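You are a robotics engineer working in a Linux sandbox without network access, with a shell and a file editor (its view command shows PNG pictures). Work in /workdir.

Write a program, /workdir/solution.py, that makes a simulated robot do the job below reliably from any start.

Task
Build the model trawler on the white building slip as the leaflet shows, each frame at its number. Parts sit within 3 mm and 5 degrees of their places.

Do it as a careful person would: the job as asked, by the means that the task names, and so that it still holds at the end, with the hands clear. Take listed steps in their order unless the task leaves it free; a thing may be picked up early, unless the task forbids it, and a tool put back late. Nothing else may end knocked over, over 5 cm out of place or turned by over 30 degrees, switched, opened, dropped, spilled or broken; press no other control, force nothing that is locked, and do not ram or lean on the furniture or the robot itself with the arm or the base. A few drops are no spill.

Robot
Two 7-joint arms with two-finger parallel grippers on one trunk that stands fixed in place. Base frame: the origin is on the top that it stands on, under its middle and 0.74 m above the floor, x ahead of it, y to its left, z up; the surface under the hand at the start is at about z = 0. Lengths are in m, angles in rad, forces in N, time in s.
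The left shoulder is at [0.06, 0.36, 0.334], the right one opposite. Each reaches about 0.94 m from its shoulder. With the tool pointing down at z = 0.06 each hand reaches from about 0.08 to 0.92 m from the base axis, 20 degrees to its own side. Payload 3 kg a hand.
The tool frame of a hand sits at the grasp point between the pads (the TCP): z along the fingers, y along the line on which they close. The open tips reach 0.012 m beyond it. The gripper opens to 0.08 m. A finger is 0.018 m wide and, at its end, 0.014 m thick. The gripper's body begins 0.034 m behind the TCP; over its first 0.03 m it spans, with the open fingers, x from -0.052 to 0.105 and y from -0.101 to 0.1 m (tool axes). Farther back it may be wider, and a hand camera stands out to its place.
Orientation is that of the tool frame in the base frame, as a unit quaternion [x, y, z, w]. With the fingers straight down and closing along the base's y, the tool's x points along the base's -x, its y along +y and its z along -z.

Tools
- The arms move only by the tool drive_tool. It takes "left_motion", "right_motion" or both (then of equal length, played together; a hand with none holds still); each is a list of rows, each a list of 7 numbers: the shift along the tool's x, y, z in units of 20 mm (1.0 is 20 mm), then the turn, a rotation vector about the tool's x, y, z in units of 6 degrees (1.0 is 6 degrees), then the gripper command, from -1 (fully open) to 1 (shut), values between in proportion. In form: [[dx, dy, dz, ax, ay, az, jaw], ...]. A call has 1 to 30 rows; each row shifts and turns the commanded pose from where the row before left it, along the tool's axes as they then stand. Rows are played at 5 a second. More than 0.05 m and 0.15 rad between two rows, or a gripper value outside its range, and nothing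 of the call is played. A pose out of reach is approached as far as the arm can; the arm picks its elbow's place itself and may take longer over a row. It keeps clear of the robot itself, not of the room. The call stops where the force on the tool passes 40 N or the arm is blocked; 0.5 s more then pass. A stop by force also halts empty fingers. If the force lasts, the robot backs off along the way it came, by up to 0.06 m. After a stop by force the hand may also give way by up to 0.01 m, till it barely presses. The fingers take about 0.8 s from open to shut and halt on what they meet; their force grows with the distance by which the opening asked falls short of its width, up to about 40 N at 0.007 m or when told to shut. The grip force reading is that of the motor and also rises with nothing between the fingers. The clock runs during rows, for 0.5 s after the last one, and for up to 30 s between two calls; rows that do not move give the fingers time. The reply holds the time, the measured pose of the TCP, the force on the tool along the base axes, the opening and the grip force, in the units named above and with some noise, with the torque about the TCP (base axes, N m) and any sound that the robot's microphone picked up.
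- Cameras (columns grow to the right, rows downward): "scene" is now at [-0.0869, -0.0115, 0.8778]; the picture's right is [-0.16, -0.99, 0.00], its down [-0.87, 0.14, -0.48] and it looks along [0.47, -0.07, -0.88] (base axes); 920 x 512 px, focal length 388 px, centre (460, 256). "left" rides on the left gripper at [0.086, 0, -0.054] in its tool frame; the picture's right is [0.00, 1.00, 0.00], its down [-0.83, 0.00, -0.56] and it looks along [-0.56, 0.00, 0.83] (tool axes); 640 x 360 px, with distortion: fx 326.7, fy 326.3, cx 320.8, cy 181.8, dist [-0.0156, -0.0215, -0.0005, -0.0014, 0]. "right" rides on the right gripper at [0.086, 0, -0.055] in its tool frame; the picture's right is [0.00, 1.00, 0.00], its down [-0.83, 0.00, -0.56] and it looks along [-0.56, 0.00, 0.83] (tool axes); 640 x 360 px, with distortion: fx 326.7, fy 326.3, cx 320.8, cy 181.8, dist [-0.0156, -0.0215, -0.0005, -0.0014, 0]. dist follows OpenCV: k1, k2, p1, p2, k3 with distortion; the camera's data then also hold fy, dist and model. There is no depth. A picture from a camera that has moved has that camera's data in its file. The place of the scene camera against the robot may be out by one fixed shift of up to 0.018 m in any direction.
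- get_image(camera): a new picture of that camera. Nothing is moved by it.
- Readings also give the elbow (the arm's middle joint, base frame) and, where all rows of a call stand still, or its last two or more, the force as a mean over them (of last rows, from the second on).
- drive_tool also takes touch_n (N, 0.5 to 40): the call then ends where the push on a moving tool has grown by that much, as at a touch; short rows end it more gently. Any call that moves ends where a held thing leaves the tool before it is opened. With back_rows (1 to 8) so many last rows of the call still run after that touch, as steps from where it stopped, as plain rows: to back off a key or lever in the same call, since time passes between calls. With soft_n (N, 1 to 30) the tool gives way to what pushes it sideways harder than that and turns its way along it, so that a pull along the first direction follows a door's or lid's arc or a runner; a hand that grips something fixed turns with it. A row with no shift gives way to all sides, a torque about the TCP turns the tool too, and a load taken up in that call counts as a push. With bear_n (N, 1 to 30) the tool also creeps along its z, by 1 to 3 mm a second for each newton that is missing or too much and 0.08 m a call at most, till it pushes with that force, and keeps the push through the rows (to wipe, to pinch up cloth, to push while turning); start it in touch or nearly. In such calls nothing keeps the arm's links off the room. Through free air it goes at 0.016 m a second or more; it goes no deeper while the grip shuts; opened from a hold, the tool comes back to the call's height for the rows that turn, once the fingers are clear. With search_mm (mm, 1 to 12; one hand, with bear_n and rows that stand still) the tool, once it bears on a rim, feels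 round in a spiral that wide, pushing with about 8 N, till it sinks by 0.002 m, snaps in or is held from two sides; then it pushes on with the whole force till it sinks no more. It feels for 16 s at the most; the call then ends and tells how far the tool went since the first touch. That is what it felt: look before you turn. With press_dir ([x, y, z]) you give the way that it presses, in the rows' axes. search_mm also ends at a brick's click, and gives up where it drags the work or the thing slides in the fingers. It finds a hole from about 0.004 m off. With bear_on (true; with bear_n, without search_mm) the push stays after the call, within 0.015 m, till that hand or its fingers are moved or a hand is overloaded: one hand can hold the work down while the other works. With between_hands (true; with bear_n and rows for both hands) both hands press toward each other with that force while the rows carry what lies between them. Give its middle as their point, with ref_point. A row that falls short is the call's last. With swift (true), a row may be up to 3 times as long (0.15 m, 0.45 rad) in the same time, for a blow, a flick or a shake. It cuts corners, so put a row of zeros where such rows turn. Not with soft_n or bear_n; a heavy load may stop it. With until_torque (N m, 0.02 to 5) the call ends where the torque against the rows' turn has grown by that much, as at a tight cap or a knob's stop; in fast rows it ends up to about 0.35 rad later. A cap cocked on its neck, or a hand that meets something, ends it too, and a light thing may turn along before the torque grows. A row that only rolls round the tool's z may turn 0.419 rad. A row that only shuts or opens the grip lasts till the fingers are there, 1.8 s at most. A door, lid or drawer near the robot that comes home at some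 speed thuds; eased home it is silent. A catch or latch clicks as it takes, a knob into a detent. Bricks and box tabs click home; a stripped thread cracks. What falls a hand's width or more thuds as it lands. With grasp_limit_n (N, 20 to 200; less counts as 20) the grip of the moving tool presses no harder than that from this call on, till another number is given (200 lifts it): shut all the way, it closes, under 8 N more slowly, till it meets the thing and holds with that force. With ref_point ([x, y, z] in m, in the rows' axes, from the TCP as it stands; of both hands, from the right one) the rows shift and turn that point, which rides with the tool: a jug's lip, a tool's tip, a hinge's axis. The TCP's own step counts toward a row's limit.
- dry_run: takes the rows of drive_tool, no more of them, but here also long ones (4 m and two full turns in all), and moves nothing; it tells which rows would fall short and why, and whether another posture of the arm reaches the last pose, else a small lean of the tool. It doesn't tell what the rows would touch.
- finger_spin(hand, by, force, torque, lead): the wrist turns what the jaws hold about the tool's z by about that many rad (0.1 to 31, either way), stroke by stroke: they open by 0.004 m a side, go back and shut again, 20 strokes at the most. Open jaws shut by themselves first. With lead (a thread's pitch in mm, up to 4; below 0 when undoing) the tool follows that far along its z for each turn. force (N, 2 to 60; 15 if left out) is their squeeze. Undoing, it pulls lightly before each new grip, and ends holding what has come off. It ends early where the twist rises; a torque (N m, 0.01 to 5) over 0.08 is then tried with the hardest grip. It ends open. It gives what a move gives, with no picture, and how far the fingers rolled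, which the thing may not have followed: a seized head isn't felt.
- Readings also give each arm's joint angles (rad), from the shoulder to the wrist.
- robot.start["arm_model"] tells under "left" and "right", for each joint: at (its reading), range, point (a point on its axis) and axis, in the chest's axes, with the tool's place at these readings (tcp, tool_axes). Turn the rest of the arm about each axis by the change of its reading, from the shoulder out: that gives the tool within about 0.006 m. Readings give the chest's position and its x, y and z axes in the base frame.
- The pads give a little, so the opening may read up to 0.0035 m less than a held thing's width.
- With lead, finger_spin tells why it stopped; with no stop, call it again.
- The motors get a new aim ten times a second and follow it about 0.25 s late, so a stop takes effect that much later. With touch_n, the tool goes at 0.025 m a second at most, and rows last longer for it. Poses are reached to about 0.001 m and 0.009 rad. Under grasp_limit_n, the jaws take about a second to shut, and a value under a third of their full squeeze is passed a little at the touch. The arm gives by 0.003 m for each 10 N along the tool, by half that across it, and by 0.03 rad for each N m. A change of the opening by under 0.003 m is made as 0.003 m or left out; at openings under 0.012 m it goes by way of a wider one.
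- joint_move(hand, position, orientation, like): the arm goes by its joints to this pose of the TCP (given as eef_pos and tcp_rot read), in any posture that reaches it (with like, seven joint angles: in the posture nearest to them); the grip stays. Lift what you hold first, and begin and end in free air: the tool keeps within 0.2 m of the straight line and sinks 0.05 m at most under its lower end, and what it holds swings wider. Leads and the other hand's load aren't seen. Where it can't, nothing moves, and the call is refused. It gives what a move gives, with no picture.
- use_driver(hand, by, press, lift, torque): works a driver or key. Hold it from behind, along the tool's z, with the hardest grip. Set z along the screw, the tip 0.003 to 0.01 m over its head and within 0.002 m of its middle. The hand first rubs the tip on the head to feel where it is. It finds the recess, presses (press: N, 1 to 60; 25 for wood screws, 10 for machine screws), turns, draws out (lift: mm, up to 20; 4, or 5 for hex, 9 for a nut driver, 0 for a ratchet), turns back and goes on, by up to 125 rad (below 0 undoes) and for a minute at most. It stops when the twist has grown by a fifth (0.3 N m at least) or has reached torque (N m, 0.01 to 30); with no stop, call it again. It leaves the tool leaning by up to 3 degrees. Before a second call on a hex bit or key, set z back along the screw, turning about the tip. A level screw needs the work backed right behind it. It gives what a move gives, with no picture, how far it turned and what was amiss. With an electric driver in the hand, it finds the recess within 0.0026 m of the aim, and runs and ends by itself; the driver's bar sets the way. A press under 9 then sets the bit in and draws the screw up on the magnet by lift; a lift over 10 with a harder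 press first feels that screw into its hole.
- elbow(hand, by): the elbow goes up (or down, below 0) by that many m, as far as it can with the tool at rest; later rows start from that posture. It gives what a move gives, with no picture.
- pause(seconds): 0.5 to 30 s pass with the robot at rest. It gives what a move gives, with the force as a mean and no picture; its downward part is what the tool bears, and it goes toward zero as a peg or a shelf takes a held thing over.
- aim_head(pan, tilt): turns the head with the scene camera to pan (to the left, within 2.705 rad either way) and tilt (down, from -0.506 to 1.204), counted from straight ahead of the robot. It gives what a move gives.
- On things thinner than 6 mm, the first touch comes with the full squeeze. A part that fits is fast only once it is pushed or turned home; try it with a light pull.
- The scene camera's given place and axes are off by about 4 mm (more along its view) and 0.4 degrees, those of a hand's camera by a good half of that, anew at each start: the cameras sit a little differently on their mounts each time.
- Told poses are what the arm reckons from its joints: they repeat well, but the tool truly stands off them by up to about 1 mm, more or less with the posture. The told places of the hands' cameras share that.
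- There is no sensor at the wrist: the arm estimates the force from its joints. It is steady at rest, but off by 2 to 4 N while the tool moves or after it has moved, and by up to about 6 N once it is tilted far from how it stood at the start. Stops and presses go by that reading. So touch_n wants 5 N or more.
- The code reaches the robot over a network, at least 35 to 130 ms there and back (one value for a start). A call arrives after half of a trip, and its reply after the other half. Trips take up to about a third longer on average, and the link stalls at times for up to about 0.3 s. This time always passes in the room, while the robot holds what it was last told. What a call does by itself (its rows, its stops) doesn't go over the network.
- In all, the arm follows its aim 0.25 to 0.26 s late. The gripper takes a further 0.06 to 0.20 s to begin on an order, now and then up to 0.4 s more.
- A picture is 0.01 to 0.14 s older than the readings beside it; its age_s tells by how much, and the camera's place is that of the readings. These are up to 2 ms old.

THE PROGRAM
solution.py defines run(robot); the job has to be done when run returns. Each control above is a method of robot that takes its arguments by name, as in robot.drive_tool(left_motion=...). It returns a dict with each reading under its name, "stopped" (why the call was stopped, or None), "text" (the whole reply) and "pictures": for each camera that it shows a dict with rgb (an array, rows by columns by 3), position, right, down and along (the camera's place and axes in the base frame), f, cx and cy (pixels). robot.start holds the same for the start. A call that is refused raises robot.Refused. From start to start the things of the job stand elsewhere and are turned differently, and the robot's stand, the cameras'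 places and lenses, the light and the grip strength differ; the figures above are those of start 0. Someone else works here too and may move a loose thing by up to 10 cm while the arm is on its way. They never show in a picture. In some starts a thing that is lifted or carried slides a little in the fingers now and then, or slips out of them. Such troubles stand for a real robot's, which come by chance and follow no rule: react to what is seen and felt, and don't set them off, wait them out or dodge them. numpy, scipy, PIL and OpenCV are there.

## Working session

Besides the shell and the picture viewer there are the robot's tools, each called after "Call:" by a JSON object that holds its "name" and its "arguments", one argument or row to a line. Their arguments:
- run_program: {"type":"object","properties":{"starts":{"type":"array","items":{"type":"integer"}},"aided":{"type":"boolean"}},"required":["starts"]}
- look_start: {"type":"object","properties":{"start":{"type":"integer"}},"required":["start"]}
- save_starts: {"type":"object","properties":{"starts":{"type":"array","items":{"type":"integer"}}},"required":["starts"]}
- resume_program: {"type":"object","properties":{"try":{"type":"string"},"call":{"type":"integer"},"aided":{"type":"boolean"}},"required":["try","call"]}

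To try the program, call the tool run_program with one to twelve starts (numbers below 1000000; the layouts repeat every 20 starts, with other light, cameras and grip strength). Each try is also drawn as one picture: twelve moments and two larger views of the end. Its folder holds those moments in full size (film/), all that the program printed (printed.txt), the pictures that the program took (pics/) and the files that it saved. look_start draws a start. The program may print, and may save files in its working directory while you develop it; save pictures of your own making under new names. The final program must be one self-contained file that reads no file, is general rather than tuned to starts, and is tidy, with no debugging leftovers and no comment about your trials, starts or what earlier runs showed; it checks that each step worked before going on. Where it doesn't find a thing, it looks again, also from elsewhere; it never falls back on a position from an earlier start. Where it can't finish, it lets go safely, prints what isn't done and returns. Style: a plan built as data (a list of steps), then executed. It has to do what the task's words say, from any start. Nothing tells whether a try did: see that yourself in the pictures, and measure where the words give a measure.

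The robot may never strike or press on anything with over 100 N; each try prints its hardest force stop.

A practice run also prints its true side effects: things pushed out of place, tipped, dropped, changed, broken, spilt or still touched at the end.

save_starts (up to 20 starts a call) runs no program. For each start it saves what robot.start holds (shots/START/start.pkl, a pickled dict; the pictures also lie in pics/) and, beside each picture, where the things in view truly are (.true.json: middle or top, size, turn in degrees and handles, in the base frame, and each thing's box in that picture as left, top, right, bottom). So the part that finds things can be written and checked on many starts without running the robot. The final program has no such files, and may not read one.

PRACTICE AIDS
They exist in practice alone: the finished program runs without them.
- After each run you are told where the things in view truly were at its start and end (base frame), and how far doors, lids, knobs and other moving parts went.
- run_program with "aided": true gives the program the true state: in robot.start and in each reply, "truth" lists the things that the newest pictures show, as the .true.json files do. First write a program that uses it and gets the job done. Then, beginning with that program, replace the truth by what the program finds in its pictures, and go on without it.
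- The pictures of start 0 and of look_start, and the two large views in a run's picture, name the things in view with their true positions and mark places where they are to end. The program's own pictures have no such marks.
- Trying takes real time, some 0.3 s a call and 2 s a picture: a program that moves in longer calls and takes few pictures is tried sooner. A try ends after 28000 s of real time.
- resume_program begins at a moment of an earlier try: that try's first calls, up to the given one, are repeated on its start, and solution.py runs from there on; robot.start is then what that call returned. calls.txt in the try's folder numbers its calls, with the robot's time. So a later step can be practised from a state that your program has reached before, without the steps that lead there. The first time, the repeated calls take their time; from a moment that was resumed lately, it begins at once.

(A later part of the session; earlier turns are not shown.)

Call:
{"name": "run_program", "arguments": {
  "starts": [2,5,7,9,13,15],
  "aided": true
}}

```text
start 2: the program ran to its end; ended at 347 s after 228 calls; force stops 0; side effects: pressed on wallx- with the arm or base; picture: runs/009_start2/film.png
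truly, at the start (base frame, m): plywood keel middle [0.269, 0.083, 0.044], turned -90.0 degrees; hull frame middle [0.357, 0.36, 0.042], turned 0.0 degrees; hull frame middle [0.297, -0.18, 0.038], turned 0.0 degrees; hull frame middle [0.477, 0.36, 0.036], turned 0.0 degrees; hull frame middle [0.417, -0.18, 0.036], turned 0.0 degrees; hull frame middle [0.297, 0.36, 0.036], turned 0.0 degrees; hull frame middle [0.357, -0.18, 0.036], turned 0.0 degrees; hull frame middle [0.417, 0.36, 0.037], turned 0.0 degrees; brown stringer middle [0.217, 0.225, 0.02], turned -90.0 degrees; brown stringer middle [0.217, -0.045, 0.02], turned -90.0 degrees; aft deck middle [0.475, 0.19, 0.031], turned -90.0 degrees; fore deck middle [0.475, -0.009, 0.02], turned -90.0 degrees; trawler wheelhouse middle [0.519, -0.308, 0.025], turned 71.0 degrees; trawler mast middle [0.487, -0.225, 0.055], turned -90.0 degrees; leaflet middle [0.642, 0.09, 0.133], turned -90.0 degrees; building slip middle [0.357, 0.1, 0.023], turned -90.0 degrees
truly, at the end (base frame, m): plywood keel middle [0.474, -0.074, 0.058], turned -38.0 degrees; hull frame middle [0.377, 0.01, 0.058], turned -33.0 degrees; hull frame middle [0.411, -0.011, 0.064], turned -37.0 degrees; hull frame middle [0.44, -0.04, 0.06], turned -42.0 degrees; hull frame middle [0.424, -0.207, 0.036], turned -6.0 degrees; hull frame middle [0.346, 0.078, 0.026], turned 174.0 degrees; hull frame middle [0.363, -0.206, 0.036], turned -1.0 degrees; hull frame middle [0.564, -0.141, 0.064], turned -33.0 degrees; brown stringer middle [0.227, 0.2, 0.02], turned -90.0 degrees; brown stringer middle [0.386, 0.109, 0.036], turned -58.0 degrees; aft deck middle [0.335, 0.173, 0.042], turned -95.0 degrees; fore deck middle [0.326, -0.011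, 0.043], turned -74.0 degrees; trawler wheelhouse middle [0.525, -0.335, 0.025], turned 80.0 degrees; trawler mast middle [0.493, -0.252, 0.055], turned -90.0 degrees; building slip middle [0.398, -0.004, 0.023], turned -96.0 degrees; trawler kit board middle [0.366, 0.064, 0.025], turned -91.0 degrees
-0.05] w 48.2 g 0.0 stop stopped in row 8 (right hand): the arm was blocked (forearm on something outside); the commanded pose is now the measured one
#213 t=332.6 right travel z=202.0 err [-75.5 261.9  62.7] rot [  -2.89    0.97 -105.62] F [0.4, -0.6, 2.4] M [0.11, 0.02, -0.06] w 48.2 g 0.0 stop stopped in row 3 (right hand): the arm was blocked (forearm on something outside); the commanded pose is now the measured one
#215 t=334.2 right travel z=202.3 err [-34.1 147.2  80.3] rot [-10.97   7.37 -64.87] F [0.3, -1.0, 2.0] M [0.08, -0.05, -0.06] w 26.4 g 0.1 stop stopped in row 3 (right hand): the arm was blocked (forearm on something outside); the commanded pose is now the measured one
!!MOVED trawler mast (array([ 487., -225.,   55.]), -90.0, 0) (array([ 493., -252.,   55.]), -90.0, 0)
#217 t=335.1 right go z=202.2 err [-40.6 174.4  80.2] rot [-10.88   7.28 -64.4 ] F [0.0, -0.9, 2.0] M [0.16, -0.06, -0.02] w 26.4 g 0.0 stop stopped in row 2 (right hand): the arm was blocked (forearm on something outside); the commanded pose is now the measured one
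#220 t=337.2 right go z=200.8 err [-41.2 173.6 128.8] rot [-10.85   6.92 -62.52] F [-0.3, -1.2, 1.8] M [0.19, -0.02, 0.02] w 26.4 g 0.0 stop stopped in row 3 (right hand): the arm was blocked (forearm on something outside); the commanded pose is now the measured one
#221 t=338.4 right grip z=200.8 err [452.1 -78.4 200.8] rot [0. 0. 0.] F [-0.3, -1.2, 1.8] M [0.19, -0.03, 0.02] w 0.0 g 24.5 stop None
#222 t=339.8 right lift z=215.6 err [  0.    1.4 -27.2] rot [ 0.07 -0.22  0.12] F [1.0, -1.3, 1.5] M [0.19, 0.14, 0.02] w 0.0 g 24.4 stop stopped in row 4 (right hand): the arm was blocked (forearm on something outside); the commanded pose is now the measured one
!!DROP lift trawler mast
!!SLID trawler mast drop [-1.5 -1.1 14.8] (array([ 493., -252.,   55.]), -90.0, 0) 0.0 24.4
#224 t=340.8 right go z=218.9 err [ -0.9   1.6 -81.9] rot [-0.01 -0.35  0.24] F [-0.4, -0.2, 2.4] M [0.11, -0.13, 0.01] w 60.2 g 0.0 stop stopped in row 2 (right hand): the arm was blocked; the commanded pose is now the measured one
#226 t=343.5 right travel z=261.4 err [0.2 0.  0.5] rot [-0.11  0.34  0.11] F [1.1, 0.2, -0.6] M [0.03, -0.04, 0.06] w 60.2 g 0.1 stop None
#228 t=347.2 right travel z=331.5 err [  38.1  394.2 -288.5] rot [  0.41  -0.08 -35.6 ] F [-1.2, -0.4, 2.5] M [0.09, -0.03, -0.03] w 60.2 g 0.1 stop stopped in row 10 (right hand): the arm was blocked (upper arm on something outside); the commanded pose is now the measured one

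start 5: the program ran to its end; ended at 411 s after 273 calls; force stops 0; side effects: none; picture: runs/009_start5/film.png
truly, at the start (base frame, m): plywood keel middle [0.269, 0.082, 0.044], turned -90.0 degrees; hull frame middle [0.357, 0.36, 0.042], turned 0.0 degrees; hull frame middle [0.297, -0.18, 0.038], turned 0.0 degrees; hull frame middle [0.477, 0.36, 0.036], turned 0.0 degrees; hull frame middle [0.417, -0.18, 0.036], turned 0.0 degrees; hull frame middle [0.297, 0.36, 0.036], turned 0.0 degrees; hull frame middle [0.357, -0.18, 0.036], turned 0.0 degrees; hull frame middle [0.417, 0.36, 0.037], turned 0.0 degrees; brown stringer middle [0.217, 0.225, 0.02], turned -90.0 degrees; brown stringer middle [0.217, -0.045, 0.02], turned -90.0 degrees; aft deck middle [0.475, 0.19, 0.031], turned -90.0 degrees; fore deck middle [0.475, -0.009, 0.02], turned -90.0 degrees; trawler wheelhouse middle [0.371, -0.287, 0.029], turned 54.0 degrees; trawler mast middle [0.487, -0.225, 0.055], turned -90.0 degrees; leaflet middle [0.644, 0.02, 0.133], turned -90.0 degrees; building slip middle [0.357, 0.1, 0.023], turned -90.0 degrees
truly, at the end (base frame, m): plywood keel middle [0.355, 0.083, 0.059], turned -90.0 degrees; hull frame middle [0.354, 0.211, 0.068], turned -90.0 degrees; hull frame middle [0.355, 0.17, 0.064], turned -90.0 degrees; hull frame middle [0.355, 0.131, 0.062], turned -90.0 degrees; hull frame middle [0.355, 0.091, 0.062], turned -90.0 degrees; hull frame middle [0.355, 0.051, 0.062], turned -89.0 degrees; hull frame middle [0.355, 0.01, 0.062], turned -90.0 degrees; hull frame middle [0.355, -0.029, 0.063], turned -90.0 degrees; brown stringer middle [0.217, 0.225, 0.02], turned -90.0 degrees; brown stringer middle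 [0.374, 0.109, 0.083], turned -90.0 degrees; aft deck middle [0.344, 0.169, 0.113], turned -90.0 degrees; fore deck middle [0.328, 0.005, 0.097], turned -86.0 degrees; trawler wheelhouse middle [0.34, 0.151, 0.128], turned -90.0 degrees; trawler mast middle [0.399, 0.022, 0.032], turned 59.0 degrees
on the row's line, as far along as the tool got
!!FAILED trawler wheelhouse
#251 t=375.3 right centre z=140.8 err [-0.6  0.4 -0.7] rot [-0.08 -0.57 -0.16] F [-0.6, -0.3, 1.2] M [0.06, 0.02, -0.11] w 38.9 g 26.8 stop None
#252 t=376.3 right grip z=140.7 err [356.9 150.3 140.7] rot [0. 0. 0.] F [-0.4, -0.5, 1.0] M [0.03, 0.07, -0.11] w 55.9 g 0.2 stop None
trawler wheelhouse (array([347., 151., 129.]), -90.0, 10) keel (array([357.,  83.,  60.]), -90.0, 0)
#255 t=384.1 right travel z=122.0 err [ 1.9 -0.1  0. ] rot [-0.   -0.16  0.32] F [0.7, -1.5, 1.0] M [-0.07, 0.01, 0.1] w 25.9 g 0.1 stop None
#258 t=386.6 right go z=71.2 err [-0.3 -0.3 -0.8] rot [-0.   -0.16 -0.16] F [-0.3, -1.3, 1.1] M [0.09, -0.16, 0.04] w 25.9 g 0.1 stop None
#259 t=387.6 right grip z=71.4 err [ 487.1 -225.2   71.4] rot [0. 0. 0.] F [-0.1, -1.6, 1.0] M [0.11, -0.17, 0.09] w 8.4 g 26.9 stop None
#260 t=389.4 right lift z=114.2 err [-0.8 -0.1  0.8] rot [0. 0. 0.] F [-0.4, -0.9, 0.5] M [0.1, 0.06, 0.15] w 8.4 g 26.9 stop None
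#261 t=392.6 right travel z=173.0 err [0.1 0.4 0. ] rot [ 0.08 -0.08  0.  ] F [0.8, -2.3, 3.2] M [0.19, -0.14, 0.06] w 8.4 g 27.2 stop None
#264 t=395.0 right down z=166.4 err [ 0.4  0.3 16.9] rot [0.16 0.16 0.  ] F [-0.1, -1.2, 0.1] M [0.14, -0.06, 0.03] w 8.9 g 27.3 stop stopped in row 4 (right hand): the force on the tool changed by as much as was asked; the commanded pose now lies on the row's line, as far along as the tool got
#266 t=398.0 right retry(0.8, 0) z=151.3 err [-0.4  0.   1.8] rot [-0.24 -0.08  0.  ] F [-0.7, -0.8, 0.7] M [0.2, -0.03, 0.09] w 8.9 g 27.0 stop stopped in row 7 (right hand): the force on the tool changed by as much as was asked; the commanded pose now lies on the row's line, as far along as the tool got
#267 t=398.9 right centre z=151.7 err [-0.8  0.2  0.1] rot [0.16 0.16 0.  ] F [-0.6, -0.7, 0.4] M [0.13, -0.04, 0.09] w 8.9 g 27.2 stop None
#268 t=399.9 right grip z=151.7 err [356.5 -14.6 151.7] rot [0. 0. 0.] F [-0.7, -0.9, 0.0] M [0.18, -0.07, 0.08] w 25.9 g 0.1 stop None
trawler mast (array([399.,  22.,  32.]), 60.0, 104) keel (array([355.,  83.,  59.]), -90.0, 4)
#271 t=405.0 right travel z=259.7 err [ 0.4  0.9 -1.2] rot [-0.23  0.   -0.11] F [1.2, -2.0, 0.7] M [0.06, 0.14, -0.02] w 25.9 g 0.1 stop None
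#273 t=411.3 right travel z=611.1 err [ 9.5  9.1 -8.9] rot [-0.08 -0.41 -1.1 ] F [0.9, -0.3, -0.2] M [0.15, 0.05, 0.16] w 25.9 g 0.0 stop stopped in row 24 (right hand): the arm was blocked; the commanded pose is now the measured one

start 7: the program ran to its end; ended at 405 s after 257 calls; force stops 0; side effects: none; picture: runs/009_start7/film.png
truly, at the start (base frame, m): plywood keel middle [0.269, 0.082, 0.044], turned -90.0 degrees; hull frame middle [0.357, 0.36, 0.042], turned 0.0 degrees; hull frame middle [0.297, -0.18, 0.038], turned 0.0 degrees; hull frame middle [0.477, 0.36, 0.036], turned 0.0 degrees; hull frame middle [0.417, -0.18, 0.036], turned 0.0 degrees; hull frame middle [0.297, 0.36, 0.036], turned 0.0 degrees; hull frame middle [0.357, -0.18, 0.036], turned 0.0 degrees; hull frame middle [0.417, 0.36, 0.037], turned 0.0 degrees; brown stringer middle [0.217, 0.225, 0.02], turned -90.0 degrees; brown stringer middle [0.217, -0.045, 0.02], turned -90.0 degrees; aft deck middle [0.475, 0.19, 0.031], turned -90.0 degrees; fore deck middle [0.475, -0.009, 0.02], turned -90.0 degrees; trawler wheelhouse middle [0.474, -0.275, 0.029], turned 158.0 degrees; trawler mast middle [0.487, -0.225, 0.055], turned -90.0 degrees; leaflet middle [0.642, 0.09, 0.133], turned -90.0 degrees; building slip middle [0.357, 0.1, 0.023], turned -90.0 degrees
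truly, at the end (base frame, m): plywood keel middle [0.359, 0.083, 0.059], turned -90.0 degrees; hull frame middle [0.359, 0.13, 0.062], turned -90.0 degrees; hull frame middle [0.359, 0.09, 0.062], turned -90.0 degrees; hull frame middle [0.359, 0.01, 0.062], turned -90.0 degrees; hull frame middle [0.359, -0.03, 0.063], turned -90.0 degrees; brown stringer middle [0.217, 0.225, 0.02], turned -90.0 degrees; brown stringer middle [0.382, 0.11, 0.079], turned -90.0 degrees; aft deck middle [0.355, 0.168, 0.114], turned -90.0 degrees; fore deck middle [0.358, 0.005, 0.099], turned -87.0 degrees; trawler wheelhouse middle [0.474, -0.275, 0.029], turned 158.0 degrees; trawler mast middle [0.356, -0.018, 0.137], turned -91.0 degrees
2 right retry(0.8, 0) z=153.6 err [-0.2 -0.8  4.1] rot [-0.41 -0.08  0.32] F [0.8, 1.8, 2.3] M [-0.22, 0.17, 0.1] w 8.7 g 21.2 stop stopped in row 3 (right hand): the force on the tool changed by as much as was asked; the commanded pose now lies on the row's line, as far along as the tool got
#241 t=383.2 right retry(-0.8, 0) z=153.3 err [0.3 0.5 3.8] rot [ 0.08  0.08 -0.16] F [-1.2, 1.6, -1.2] M [-0.16, -0.03, -0.06] w 8.7 g 21.2 stop stopped in row 3 (right hand): the force on the tool changed by as much as was asked; the commanded pose now lies on the row's line, as far along as the tool got
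#243 t=385.4 right retry(0, 0.8) z=153.5 err [ 0.1 -0.   4. ] rot [0.08 0.08 0.32] F [-0.8, 1.6, 1.1] M [-0.22, 0.06, 0.04] w 8.7 g 20.9 stop stopped in row 3 (right hand): the force on the tool changed by as much as was asked; the commanded pose now lies on the row's line, as far along as the tool got
#245 t=387.5 right retry(0, -0.8) z=153.2 err [-0.1 -0.3  3.7] rot [ 0.08  0.08 -0.16] F [-2.0, -1.1, 1.2] M [0.05, -0.08, 0.09] w 8.7 g 21.3 stop stopped in row 3 (right hand): the force on the tool changed by as much as was asked; the commanded pose now lies on the row's line, as far along as the tool got
#247 t=389.7 right retry(1.6, 0) z=153.0 err [-0.2  0.   3.5] rot [0.08 0.08 0.16] F [-0.4, 1.8, 1.4] M [-0.35, 0.12, 0.1] w 8.7 g 20.6 stop stopped in row 3 (right hand): the force on the tool changed by as much as was asked; the commanded pose now lies on the row's line, as far along as the tool got
#249 t=391.8 right retry(-1.6, 0) z=153.2 err [-0.1  0.3  3.7] rot [0.08 0.08 0.16] F [-1.1, 1.4, 0.1] M [-0.24, 0.06, 0.04] w 8.7 g 20.9 stop stopped in row 3 (right hand): the force on the tool changed by as much as was asked; the commanded pose now lies on the row's line, as far along as the tool got
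!!FAILED trawler mast
#251 t=392.8 right centre z=153.0 err [-0.3  0.1 -0.5] rot [-0.32 -0.16 -0.32] F [-0.1, 1.2, -0.4] M [-0.21, 0.17, 0.05] w 8.7 g 21.2 stop None
#252 t=394.0 right grip z=153.0 err [357.1 -14.9 153. ] rot [0. 0. 0.] F [-0.1, 1.0, -0.5] M [-0.22, 0.16, 0.07] w 25.5 g 0.1 stop None
trawler mast (array([356., -18., 137.]), -91.0, 8) keel (array([359.,  83.,  59.]), -90.0, 4)
#255 t=399.2 right travel z=260.7 err [ 0.6  0.3 -0.2] rot [-0.23  0.23 -0.23] F [1.8, 2.3, -0.7] M [-0.2, 0.14, 0.01] w 25.5 g 0.1 stop None
#257 t=404.8 right travel z=619.9 err [ 0.2 -0.6 -0.1] rot [0.17 0.19 0.03] F [0.4, 2.8, 0.7] M [-0.51, 0.21, 0.05] w 25.5 g 0.0 stop None

start 9: the program ran to its end; ended at 441 s after 284 calls; force stops 0; side effects: none; picture: runs/009_start9/film.png
truly, at the start (base frame, m): plywood keel middle [0.269, 0.082, 0.044], turned -90.0 degrees; hull frame middle [0.357, 0.36, 0.042], turned 0.0 degrees; hull frame middle [0.297, -0.18, 0.038], turned 0.0 degrees; hull frame middle [0.477, 0.36, 0.036], turned 0.0 degrees; hull frame middle [0.417, -0.18, 0.036], turned 0.0 degrees; hull frame middle [0.297, 0.36, 0.036], turned 0.0 degrees; hull frame middle [0.357, -0.18, 0.036], turned 0.0 degrees; hull frame middle [0.417, 0.36, 0.037], turned 0.0 degrees; brown stringer middle [0.217, 0.225, 0.02], turned -90.0 degrees; brown stringer middle [0.217, -0.045, 0.02], turned -90.0 degrees; aft deck middle [0.475, 0.19, 0.031], turned -90.0 degrees; fore deck middle [0.475, -0.009, 0.02], turned -90.0 degrees; trawler wheelhouse middle [0.366, -0.275, 0.029], turned -169.0 degrees; trawler mast middle [0.487, -0.225, 0.055], turned -90.0 degrees; leaflet middle [0.646, 0.073, 0.133], turned -90.0 degrees; building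 slip middle [0.357, 0.1, 0.023], turned -90.0 degrees
truly, at the end (base frame, m): plywood keel middle [0.355, 0.083, 0.059], turned -90.0 degrees; hull frame middle [0.354, 0.21, 0.068], turned -90.0 degrees; hull frame middle [0.354, 0.17, 0.064], turned -90.0 degrees; hull frame middle [0.355, 0.13, 0.062], turned -85.0 degrees; hull frame middle [0.354, 0.09, 0.062], turned -90.0 degrees; hull frame middle [0.355, 0.05, 0.062], turned -89.0 degrees; hull frame middle [0.355, 0.01, 0.062], turned -89.0 degrees; hull frame middle [0.354, -0.03, 0.063], turned -90.0 degrees; brown stringer middle [0.217, 0.225, 0.02], turned -90.0 degrees; brown stringer middle [0.374, 0.112, 0.082], turned -90.0 degrees; aft deck middle [0.258, 0.181, 0.056], turned -97.0 degrees; fore deck middle [0.286, -0.024, 0.049], turned -95.0 degrees; trawler wheelhouse middle [0.1, 0.076, 0.019], turned -53.0 degrees; trawler mast middle [0.277, -0.072, 0.034], turned 17.0 degrees
ght retry(0.8, 0) z=158.0 err [0.1 0.1 8.5] rot [-0.16 -0.32 -0.49] F [0.4, -0.3, 0.9] M [0.05, -0.07, 0.06] w 8.6 g 22.9 stop stopped in row 3 (right hand): the force on the tool changed by as much as was asked; the commanded pose now lies on the row's line, as far along as the tool got
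#268 t=419.2 right retry(-0.8, 0) z=158.0 err [-0.2 -0.1  8.5] rot [0.08 0.08 0.16] F [-0.6, 0.8, 1.5] M [-0.08, 0.18, 0.07] w 8.6 g 23.1 stop stopped in row 3 (right hand): the force on the tool changed by as much as was asked; the commanded pose now lies on the row's line, as far along as the tool got
#270 t=421.3 right retry(0, 0.8) z=157.6 err [ 0.4 -0.4  8.1] rot [0.08 0.08 0.16] F [-0.7, -0.2, 2.1] M [0.07, -0.15, -0.05] w 8.6 g 23.1 stop stopped in row 3 (right hand): the force on the tool changed by as much as was asked; the commanded pose now lies on the row's line, as far along as the tool got
#272 t=423.4 right retry(0, -0.8) z=157.7 err [0.2 0.1 8.2] rot [-0.24 -0.24 -0.16] F [0.2, -0.8, 2.2] M [-0.07, -0.11, 0.15] w 8.6 g 22.9 stop stopped in row 3 (right hand): the force on the tool changed by as much as was asked; the commanded pose now lies on the row's line, as far along as the tool got
#274 t=425.5 right retry(1.6, 0) z=157.3 err [ 0.  -0.1  7.8] rot [ 0.16 -0.   -0.16] F [-0.1, -1.1, 2.2] M [-0.04, 0.12, -0.03] w 8.6 g 23.5 stop stopped in row 4 (right hand): the force on the tool changed by as much as was asked; the commanded pose now lies on the row's line, as far along as the tool got
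#276 t=427.6 right retry(-1.6, 0) z=157.6 err [-0.1  0.4  8.1] rot [ 0.32 -0.    0.32] F [2.3, 0.5, 1.4] M [-0.14, -0.04, -0.03] w 8.6 g 22.5 stop stopped in row 3 (right hand): the force on the tool changed by as much as was asked; the commanded pose now lies on the row's line, as far along as the tool got
!!FAILED trawler mast
#278 t=428.6 right centre z=157.9 err [-0.3 -0.2  0. ] rot [-0.41  0.24 -0.16] F [1.1, 0.3, 0.8] M [-0.09, -0.01, 0.01] w 8.6 g 22.9 stop None
#279 t=429.8 right grip z=157.9 err [357.1 -15.3 157.9] rot [0. 0. 0.] F [1.5, 0.0, 0.3] M [-0.11, 0.0, 0.02] w 25.6 g 0.1 stop None
trawler mast (array([277., -72.,  34.]), 17.0, 62) keel (array([355.,  83.,  59.]), -90.0, 4)
#282 t=435.0 right travel z=260.5 err [ 1.1 -0.5 -0.4] rot [0.11 0.11 0.23] F [0.3, -0.9, 0.2] M [0.06, -0.21, -0.01] w 25.6 g 0.2 stop None
#284 t=440.6 right travel z=621.0 err [-1.8  0.5  1. ] rot [-0.11 -0.04 -0.18] F [0.2, 0.8, -2.5] M [-0.17, -0.12, 0.1] w 25.6 g 0.1 stop None

start 13: the program ran to its end; ended at 342 s after 222 calls; force stops 0; side effects: none; picture: runs/009_start13/film.png
truly, at the start (base frame, m): plywood keel middle [0.269, -0.118, 0.044], turned -90.0 degrees; hull frame middle [0.357, 0.16, 0.042], turned 0.0 degrees; hull frame middle [0.297, -0.38, 0.038], turned 0.0 degrees; hull frame middle [0.477, 0.16, 0.036], turned 0.0 degrees; hull frame middle [0.417, -0.38, 0.036], turned 0.0 degrees; hull frame middle [0.297, 0.16, 0.036], turned 0.0 degrees; hull frame middle [0.357, -0.38, 0.036], turned 0.0 degrees; hull frame middle [0.417, 0.16, 0.037], turned 0.0 degrees; brown stringer middle [0.217, 0.025, 0.02], turned -90.0 degrees; brown stringer middle [0.217, -0.245, 0.02], turned -90.0 degrees; aft deck middle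 [0.475, -0.01, 0.031], turned -90.0 degrees; fore deck middle [0.475, -0.209, 0.02], turned -90.0 degrees; trawler wheelhouse middle [0.477, -0.506, 0.025], turned 148.0 degrees; trawler mast middle [0.487, -0.425, 0.055], turned -90.0 degrees; leaflet middle [0.644, -0.069, 0.133], turned -89.0 degrees; building slip middle [0.357, -0.1, 0.023], turned -90.0 degrees
truly, at the end (base frame, m): plywood keel middle [0.359, -0.118, 0.059], turned -90.0 degrees; hull frame middle [0.36, 0.01, 0.068], turned -90.0 degrees; hull frame middle [0.36, -0.03, 0.064], turned -90.0 degrees; hull frame middle [0.36, -0.07, 0.062], turned -90.0 degrees; hull frame middle [0.36, -0.11, 0.062], turned -90.0 degrees; hull frame middle [0.36, -0.15, 0.062], turned -90.0 degrees; hull frame middle [0.357, -0.38, 0.036], turned 0.0 degrees; hull frame middle [0.36, -0.23, 0.063], turned -90.0 degrees; brown stringer middle [0.217, 0.025, 0.02], turned -90.0 degrees; brown stringer middle [0.382, -0.09, 0.079], turned -90.0 degrees; aft deck middle [0.356, -0.031, 0.114], turned -90.0 degrees; fore deck middle [0.474, -0.106, 0.02], turned -89.0 degrees; trawler wheelhouse middle [0.477, -0.506, 0.025], turned 149.0 degrees; trawler mast middle [0.351, -0.222, 0.07], turned -88.0 degrees
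ded pose now lies on the row's line, as far along as the tool got
#196 t=301.0 left grip z=43.1 err [ 473.9 -116.    43.1] rot [0. 0. 0.] F [0.6, 0.1, 5.1] M [-0.08, -0.11, -0.05] w 0.0 g 26.5 stop None
#197 t=302.8 left lift z=84.7 err [-0.7  0.  -0.4] rot [0. 0. 0.] F [1.5, 1.6, 0.9] M [-0.2, 0.1, -0.24] w 0.0 g 25.7 stop None
!!DROP lift fore deck
!!SLID fore deck drop [-11.6  38.7  40.3] (array([ 474., -106.,   20.]), -89.0, 0) 0.0 25.7
#199 t=303.9 left go z=142.7 err [ 0.6 -0.2 -0.4] rot [0.01 0.11 0.11] F [0.9, 1.3, 1.7] M [-0.09, 0.11, -0.04] w 59.7 g 0.0 stop None
#201 t=309.4 left travel z=620.4 err [0.7 0.7 0.4] rot [-0.06  0.15 -0.03] F [0.3, -0.1, 0.9] M [0.1, -0.11, -0.01] w 59.7 g 0.0 stop None
#202 t=313.6 right travel z=138.4 err [-0.2 -0.6 -0.9] rot [ 0.15 -0.1   0.13] F [0.1, 1.2, -0.5] M [-0.21, -0.12, 0.03] w 22.4 g 0.0 stop None
#204 t=317.3 right travel z=140.1 err [-0.4  0.2  0.8] rot [-0.32  0.14 -0.17] F [-0.1, 0.7, -0.9] M [-0.11, -0.07, 0.0] w 22.4 g 0.1 stop None
#206 t=320.4 right travel z=121.5 err [-0.1 -0.2 -0.5] rot [ 0.08 -0.08  0.16] F [-0.7, 0.2, -0.1] M [-0.15, -0.1, 0.05] w 26.4 g 0.0 stop None
#209 t=322.9 right go z=71.6 err [-0.5  0.2 -0.4] rot [-0.24  0.08 -0.4 ] F [0.0, 0.0, -0.3] M [-0.18, -0.04, 0.12] w 26.4 g 0.1 stop None
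#210 t=323.9 right grip z=72.1 err [ 487.  -424.6   72.1] rot [0. 0. 0.] F [0.1, 0.1, 0.0] M [-0.2, -0.07, 0.13] w 8.3 g 38.2 stop None
#211 t=325.7 right lift z=113.9 err [-0.1 -0.2 -0.2] rot [0. 0. 0.] F [1.8, 0.6, -1.0] M [-0.16, 0.2, 0.01] w 8.3 g 37.6 stop None
#212 t=328.9 right travel z=173.8 err [0.  0.1 0.8] rot [0.24 0.08 0.  ] F [-1.0, 1.4, 0.1] M [-0.26, -0.02, 0.09] w 8.3 g 37.7 stop None
#215 t=331.6 right down z=149.8 err [0.  0.  0.3] rot [-0.   -0.32  0.  ] F [-1.4, 0.5, 1.1] M [-0.18, -0.28, 0.09] w 8.3 g 38.1 stop None
#216 t=332.4 right centre z=150.8 err [0.  0.1 0.7] rot [-0.49  0.    0.  ] F [0.6, 0.6, 0.6] M [-0.18, -0.03, 0.09] w 8.3 g 38.0 stop None
#217 t=333.4 right grip z=150.7 err [ 357.5 -215.1  150.7] rot [0. 0. 0.] F [0.2, 0.5, 0.5] M [-0.17, -0.15, 0.08] w 26.4 g 0.0 stop None
trawler mast (array([ 351., -222.,   70.]), -88.0, 14) keel (array([ 359., -118.,   59.]), -90.0, 4)
#220 t=338.5 right travel z=260.4 err [-0.5  0.4 -0.5] rot [-0.11  0.34  0.11] F [0.9, 1.9, -0.4] M [-0.31, -0.07, 0.12] w 26.4 g 0.1 stop None
#222 t=342.4 right travel z=620.1 err [-0.6 -0.4  0.1] rot [ 0.18 -0.42  0.18] F [1.1, 0.4, -0.9] M [-0.16, 0.05, 0.11] w 26.4 g 0.0 stop None

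start 15: the program ran to its end; ended at 340 s after 227 calls; force stops 0; side effects: none; picture: runs/009_start15/film.png
truly, at the start (base frame, m): plywood keel middle [0.269, -0.067, 0.044], turned -90.0 degrees; hull frame middle [0.357, 0.21, 0.042], turned 0.0 degrees; hull frame middle [0.297, -0.33, 0.038], turned 0.0 degrees; hull frame middle [0.477, 0.21, 0.036], turned 0.0 degrees; hull frame middle [0.417, -0.33, 0.036], turned 0.0 degrees; hull frame middle [0.297, 0.21, 0.036], turned 0.0 degrees; hull frame middle [0.357, -0.33, 0.036], turned 0.0 degrees; hull frame middle [0.417, 0.21, 0.037], turned 0.0 degrees; brown stringer middle [0.217, -0.195, 0.02], turned -90.0 degrees; aft deck middle [0.475, 0.04, 0.031], turned -90.0 degrees; fore deck middle [0.475, -0.159, 0.02], turned -90.0 degrees; trawler wheelhouse middle [0.339, -0.421, 0.029], turned -76.0 degrees; trawler mast middle [0.487, -0.375, 0.055], turned -90.0 degrees; leaflet middle [0.642, -0.06, 0.133], turned -90.0 degrees; building slip middle [0.357, -0.05, 0.023], turned -90.0 degrees; trawler kit board middle [0.357, -0.06, 0.025], turned -90.0 degrees
truly, at the end (base frame, m): plywood keel middle [0.359, -0.067, 0.059], turned -90.0 degrees; hull frame middle [0.36, 0.06, 0.068], turned -90.0 degrees; hull frame middle [0.36, 0.02, 0.064], turned -90.0 degrees; hull frame middle [0.477, 0.21, 0.036], turned 0.0 degrees; hull frame middle [0.36, -0.06, 0.062], turned -90.0 degrees; hull frame middle [0.36, -0.1, 0.062], turned -90.0 degrees; hull frame middle [0.36, -0.14, 0.062], turned -90.0 degrees; hull frame middle [0.359, -0.179, 0.063], turned -90.0 degrees; brown stringer middle [0.217, 0.075, 0.02], turned -90.0 degrees; brown stringer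 middle [0.382, -0.039, 0.079], turned -90.0 degrees; aft deck middle [0.355, 0.017, 0.114], turned -90.0 degrees; fore deck middle [0.475, -0.159, 0.02], turned -90.0 degrees; trawler wheelhouse middle [0.339, -0.421, 0.029], turned -76.0 degrees; trawler mast middle [0.348, -0.164, 0.069], turned -97.0 degrees; leaflet middle [0.636, 0.4, 0.913], turned -90.0 degrees; leaflet middle [0.636, -0.476, 0.913], turned -90.0 degrees
7, 0.01, 0.0] w 60.3 g 0.1 stop None
#200 t=303.5 right travel z=192.7 err [ 0.7 -0.2 49.4] rot [ 0.04  0.09 -0.25] F [-0.4, -0.7, -1.5] M [-0.04, 0.0, 0.05] w 60.3 g 0.0 stop None
#202 t=306.1 right travel z=138.3 err [-0.1  0.  27.3] rot [-0.07 -0.09  0.22] F [1.0, -0.7, -0.4] M [0.02, -0.08, 0.01] w 56.3 g 0.0 stop None
#205 t=309.1 right go z=73.7 err [-0.3 -0.2 32.7] rot [-0.07 -0.09  0.29] F [-0.4, -1.2, -0.5] M [0.21, -0.06, -0.02] w 56.3 g 0.0 stop None
#206 t=310.7 right grip z=73.7 err [ 338.8 -421.2   73.7] rot [0. 0. 0.] F [-0.3, -1.2, -0.6] M [0.19, -0.05, -0.03] w 0.0 g 23.5 stop None
#207 t=312.5 right lift z=115.7 err [0. 0. 0.] rot [0. 0. 0.] F [1.8, -0.6, -3.4] M [0.07, 0.23, -0.3] w 0.0 g 23.2 stop None
!!DROP lift trawler wheelhouse
!!SLID trawler wheelhouse drop [-0.1  0.1 42. ] (array([ 339., -421.,   29.]), -76.0, 0) 0.0 23.2
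#209 t=314.4 right go z=173.7 err [0.9 0.3 0. ] rot [-0.07 -0.09  0.09] F [1.5, 0.9, -2.5] M [-0.1, 0.14, -0.18] w 60.5 g 0.1 stop None
#211 t=317.7 right travel z=121.5 err [-1.1 -0.1 -0.5] rot [ 0.08  0.41 -0.16] F [1.7, -1.5, -1.9] M [0.2, 0.2, -0.11] w 26.4 g 0.0 stop None
#214 t=320.1 right go z=72.1 err [ 0.4 -0.3  0.1] rot [-0.08 -0.08  0.49] F [0.6, -0.5, 0.7] M [0.08, -0.11, 0.08] w 26.4 g 0.1 stop None
#215 t=321.1 right grip z=71.9 err [ 487.8 -375.    71.9] rot [0. 0. 0.] F [0.6, -0.9, 0.9] M [0.11, -0.1, 0.06] w 8.3 g 35.9 stop None
#216 t=322.9 right lift z=113.6 err [ 0.3  0.2 -0.3] rot [-0.16  0.   -0.  ] F [1.0, 0.0, -1.2] M [-0.14, 0.01, -0.24] w 8.3 g 36.0 stop None
#217 t=326.1 right travel z=174.5 err [-0.8 -0.9  1.5] rot [0.24 0.08 0.08] F [0.3, -0.5, 0.7] M [-0.02, 0.12, 0.01] w 8.3 g 35.9 stop None
#220 t=328.9 right down z=149.8 err [0.4 1.3 0.3] rot [-0.24 -0.08  0.16] F [-0.3, -1.0, 0.4] M [-0.02, -0.1, -0.01] w 8.3 g 36.1 stop None
#221 t=329.7 right centre z=149.6 err [-0.3 -0.1 -0.5] rot [-0.24 -0.08  0.08] F [0.2, -1.0, -0.5] M [0.01, 0.01, -0.03] w 8.3 g 35.4 stop None
#222 t=330.7 right grip z=149.6 err [ 357.2 -165.1  149.6] rot [0. 0. 0.] F [0.1, -0.3, -0.4] M [-0.04, 0.0, -0.02] w 26.4 g 0.2 stop None
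trawler mast (array([ 348., -164.,   69.]), -97.0, 21) keel (array([359., -67.,  59.]), -90.0, 4)
#225 t=336.0 right travel z=261.6 err [0.3 0.4 0.7] rot [-0.34  0.23  0.23] F [2.3, -2.1, -1.0] M [0.26, 0.02, 0.01] w 26.4 g 0.0 stop None
#227 t=340.3 right travel z=617.9 err [-1.7 -2.3 -2.1] rot [ 0.24 -0.27 -0.23] F [2.2, -1.0, -0.8] M [0.14, 0.16, -0.22] w 26.4 g 0.1 stop None
```

```bash
cd /workdir; for s in 2 5 7 9 13 15; do echo "== $s"; grep -E '^!!|blocked' runs/009_start$s/printed.txt | sed -E 's/array//g; s/ rot .* stop / /; s/; the commanded.*//' | cut -c1-150 | head -14; done
```

```text
== 2
!!DROP lift f4
!!SLID f4 drop [ 0.3  0.2 29.1] (([ 417., -180.,   36.]), 0.0, 0) 0.0 23.8
#128 t=241.7 right travel z=170.6 err [ 19.6 142.8  78.1] stopped in row 7 (right hand): the arm was blocked (upper arm on something outside)
!!MOVED f6 (([ 357., -180.,   36.]), 0.0, 0) (([ 363., -206.,   36.]), -1.0, 0)
#130 t=242.8 right go z=166.1 err [ 11.6 160.5  73.6] stopped in row 2 (right hand): the arm was blocked (forearm on something outside)
#133 t=244.8 right go z=164.5 err [ 10.7 159.6 107. ] stopped in row 2 (right hand): the arm was blocked (forearm on something outside)
#135 t=247.0 right lift z=168.9 err [ -1.9   1.5 -37.6] stopped in row 2 (right hand): the arm was blocked (forearm on something outside)
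!!DROP lift f6
!!SLID f6 drop [ 0.1 -2.   4.1] (([ 363., -206.,   36.]), -1.0, 0) 0.0 24.2
#137 t=248.0 right go z=171.5 err [ -2.3   2.4 -93. ] stopped in row 2 (right hand): the arm was blocked
!!MOVED s0 (([217., -45.,  20.]), -90.0, 0) (([225., -70.,  20.]), -90.0, 0)
!!UNSEEN s0 hover 3.8
!!MOVED s1 (([217., 225.,  20.]), -90.0, 0) (([399., 112.,  38.]), -54.0, 79)
!!DROP lift s1
== 5
!!UNSEEN s0 hover 3.8
!!MOVED s1 (([217., 225.,  20.]), -90.0, 0) (([376., 109.,  82.]), -90.0, 2)
!!DROP lift s1
!!SLID s1 drop [-0.  -7.7 45.3] (([383., 109.,  79.]), -90.0, 6) 0.0 21.1
!!FAILED aft deck
!!FAILED fore deck
!!FAILED trawler wheelhouse
#273 t=411.3 right travel z=611.1 err [ 9.5  9.1 -8.9] stopped in row 24 (right hand): the arm was blocked
== 7
#15 t=34.3 right travel z=459.5 err [-19.1 -42.1 180.7] stopped in row 8 (right hand): the arm was blocked (forearm on something outside)
!!UNSEEN s0 hover 4.2
!!MOVED s1 (([217., 225.,  20.]), -90.0, 0) (([379., 110.,  80.]), -90.0, 2)
!!DROP lift s1
!!SLID s1 drop [-0.9 -2.6 43.1] (([382., 110.,  79.]), -90.0, 5) 0.0 16.5
!!FAILED aft deck
!!FAILED fore deck
!!FAILED trawler mast
== 9
!!SLID f2 hover [-0.3  1.3  0.9] (([357., 170., 116.]), -90.0, 1) 3.5 23.2
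!!UNSEEN s0 hover 3.8
!!MOVED s1 (([217., 225.,  20.]), -90.0, 0) (([380., 109.,  80.]), -90.0, 2)
!!DROP lift s1
!!SLID s1 drop [-0.3 -4.7 42.7] (([383., 109.,  79.]), -90.0, 6) 0.0 18.6
!!FAILED aft deck
!!FAILED fore deck
!!FAILED trawler wheelhouse
!!FAILED trawler mast
== 13
!!DROP lift f6
!!SLID f6 drop [-0.6  0.1 41.9] (([ 357., -380.,   36.]), 0.0, 0) 0.0 27.0
!!UNSEEN s0 hover 4.0
!!MOVED s1 (([217.,  25.,  20.]), -90.0, 0) (([381., -90.,  80.]), -90.0, 3)
!!DROP lift s1
!!SLID s1 drop [-0.5  2.8 43.5] (([383., -90.,  79.]), -90.0, 6) 0.0 30.3
!!FAILED aft deck
!!MOVED fore deck (([ 475., -209.,   20.]), -90.0, 0) (([ 473., -145.,   20.]), -90.0, 0)
!!DROP lift fore deck
!!SLID fore deck drop [-11.6  38.7  40.3] (([ 474., -106.,   20.]), -89.0, 0) 0.0 25.7
== 15
!!DROP lift f3
!!SLID f3 drop [ 0.4 -0.1 26.5] (([477., 210.,  36.]), 0.0, 0) 0.0 25.1
!!UNSEEN s0 hover 3.8
!!MOVED s1 (([217.,  75.,  20.]), -90.0, 0) (([380., -39.,  80.]), -90.0, 2)
!!DROP lift s1
!!SLID s1 drop [ 0.1 -3.2 43.1] (([383., -39.,  79.]), -90.0, 6) 0.0 25.2
!!FAILED aft deck
!!SLID fore deck hover [-136.2  -15.1   59.5] (([ 475., -159.,   20.]), -90.0, 0) 0.0 27.5
!!DROP carry fore deck (([ 475., -159.,   20.]), -90.0, 0)
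!!DROP lift trawler wheelhouse
!!SLID trawler wheelhouse drop [-0.1  0.1 42. ] (([ 339., -421.,   29.]), -76.0, 0) 0.0 23.2
```

```bash
cd /workdir; for s in 5 7 9 13 15; do echo "== $s"; grep -E 'keel \(' runs/009_start$s/printed.txt | sed -E 's/array//g; s/[][()]//g; s/ +/ /g' | awk '{printf "%s | ", $0} END {print ""}' | sed -E 's/plywood |trawler //g; s/-90.0, //g; s/\.,/,/g' | cut -c1-760; done
```

```text
== 5
keel 357, 83, 60, 0 keel 357, 83, 60, 0 | f2 357, 170, 64, 0 keel 357, 83, 60, 0 | f3 357, 130, 62, 0 keel 357, 83, 60, 0 | f7 357, -29, 63, 0 keel 357, 83, 60, 0 | f1 357, 210, 68, 0 keel 357, 82, 60, 0 | f4 357, 90, 62, 0 keel 357, 83, 60, 0 | f5 357, 51, 62, 0 keel 357, 83, 60, 0 | f6 357, 10, 62, 0 keel 357, 83, 60, 0 | s0 217, -45, 20, 0 keel 356, 83, 60, 3 | aft deck 356, 169, 114, 3 keel 359, 83, 59, 4 | fore deck 357, 6, 102, 4 keel 359, 83, 59, 4 | wheelhouse 347, 151, 129, 10 keel 357, 83, 60, 0 | mast 399, 22, 32, 60.0, 104 keel 355, 83, 59, 4 | 
== 7
keel 357, 82, 60, 0 keel 357, 82, 60, 0 | f2 357, 170, 64, 0 keel 357, 83, 60, 0 | f3 357, 130, 62, 0 keel 357, 83, 60, 0 | f7 357, -29, 63, 0 keel 357, 83, 60, 0 | f1 357, 210, 68, 0 keel 357, 83, 60, 0 | f4 357, 90, 62, 0 keel 357, 83, 60, 0 | f5 357, 49, 62, 0 keel 357, 82, 60, 0 | f6 357, 10, 62, 0 keel 357, 82, 60, 0 | s0 217, -45, 20, 0 keel 357, 82, 60, 0 | aft deck 355, 167, 114, 4 keel 359, 83, 59, 4 | fore deck 356, 7, 102, 4 keel 359, 83, 59, 4 | mast 356, -18, 137, -91.0, 8 keel 359, 83, 59, 4 | 
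== 9
keel 357, 83, 60, 0 keel 357, 83, 60, 0 | f2 357, 170, 64, 0 keel 357, 83, 60, 0 | f3 357, 130, 62, 0 keel 357, 83, 60, 0 | f7 357, -30, 63, 0 keel 357, 82, 60, 0 | f1 357, 210, 68, 0 keel 357, 83, 60, 0 | f4 357, 90, 62, 0 keel 357, 83, 60, 0 | f5 357, 50, 62, 0 keel 357, 83, 60, 0 | f6 357, 10, 62, 0 keel 357, 82, 60, 0 | s0 217, -45, 20, 0 keel 357, 82, 60, 0 | aft deck 354, 168, 114, 4 keel 359, 82, 59, 4 | fore deck 357, 6, 102, 4 keel 359, 82, 59, 4 | wheelhouse 358, 150, 134, 9 keel 356, 83, 60, 1 | mast 277, -72, 34, 17.0, 62 keel 355, 83, 59, 4 | 
== 13
keel 355, -117, 60, 4 keel 355, -117, 60, 4 | f4 357, -110, 62, 0 keel 357, -118, 60, 0 | f1 357, 10, 68, 0 keel 357, -117, 60, 0 | f2 357, -30, 64, 0 keel 357, -117, 60, 0 | f3 357, -69, 62, 0 keel 357, -117, 60, 0 | f5 357, -150, 62, 0 keel 357, -117, 60, 0 | f7 357, -230, 63, 0 keel 357, -117, 60, 0 | s0 217, -245, 20, 0 keel 358, -117, 60, 2 | aft deck 356, -31, 114, 4 keel 359, -118, 59, 4 | mast 351, -222, 70, -88.0, 14 keel 359, -118, 59, 4 | 
== 15
keel 357, -68, 60, 0 keel 357, -68, 60, 0 | f4 358, -61, 62, 2 keel 358, -68, 60, 2 | f5 358, -100, 62, 2 keel 358, -68, 60, 2 | f1 357, 60, 68, 0 keel 357, -67, 60, 0 | f2 357, 20, 64, 0 keel 357, -67, 60, 0 | f6 357, -140, 62, 0 keel 357, -68, 60, 0 | f7 357, -179, 63, 0 keel 357, -67, 60, 0 | s0 217, -195, 20, 0 keel 358, -67, 60, 0 | aft deck 355, 17, 114, 4 keel 359, -67, 59, 4 | mast 348, -164, 69, -97.0, 21 keel 359, -67, 59, 4 | 
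```

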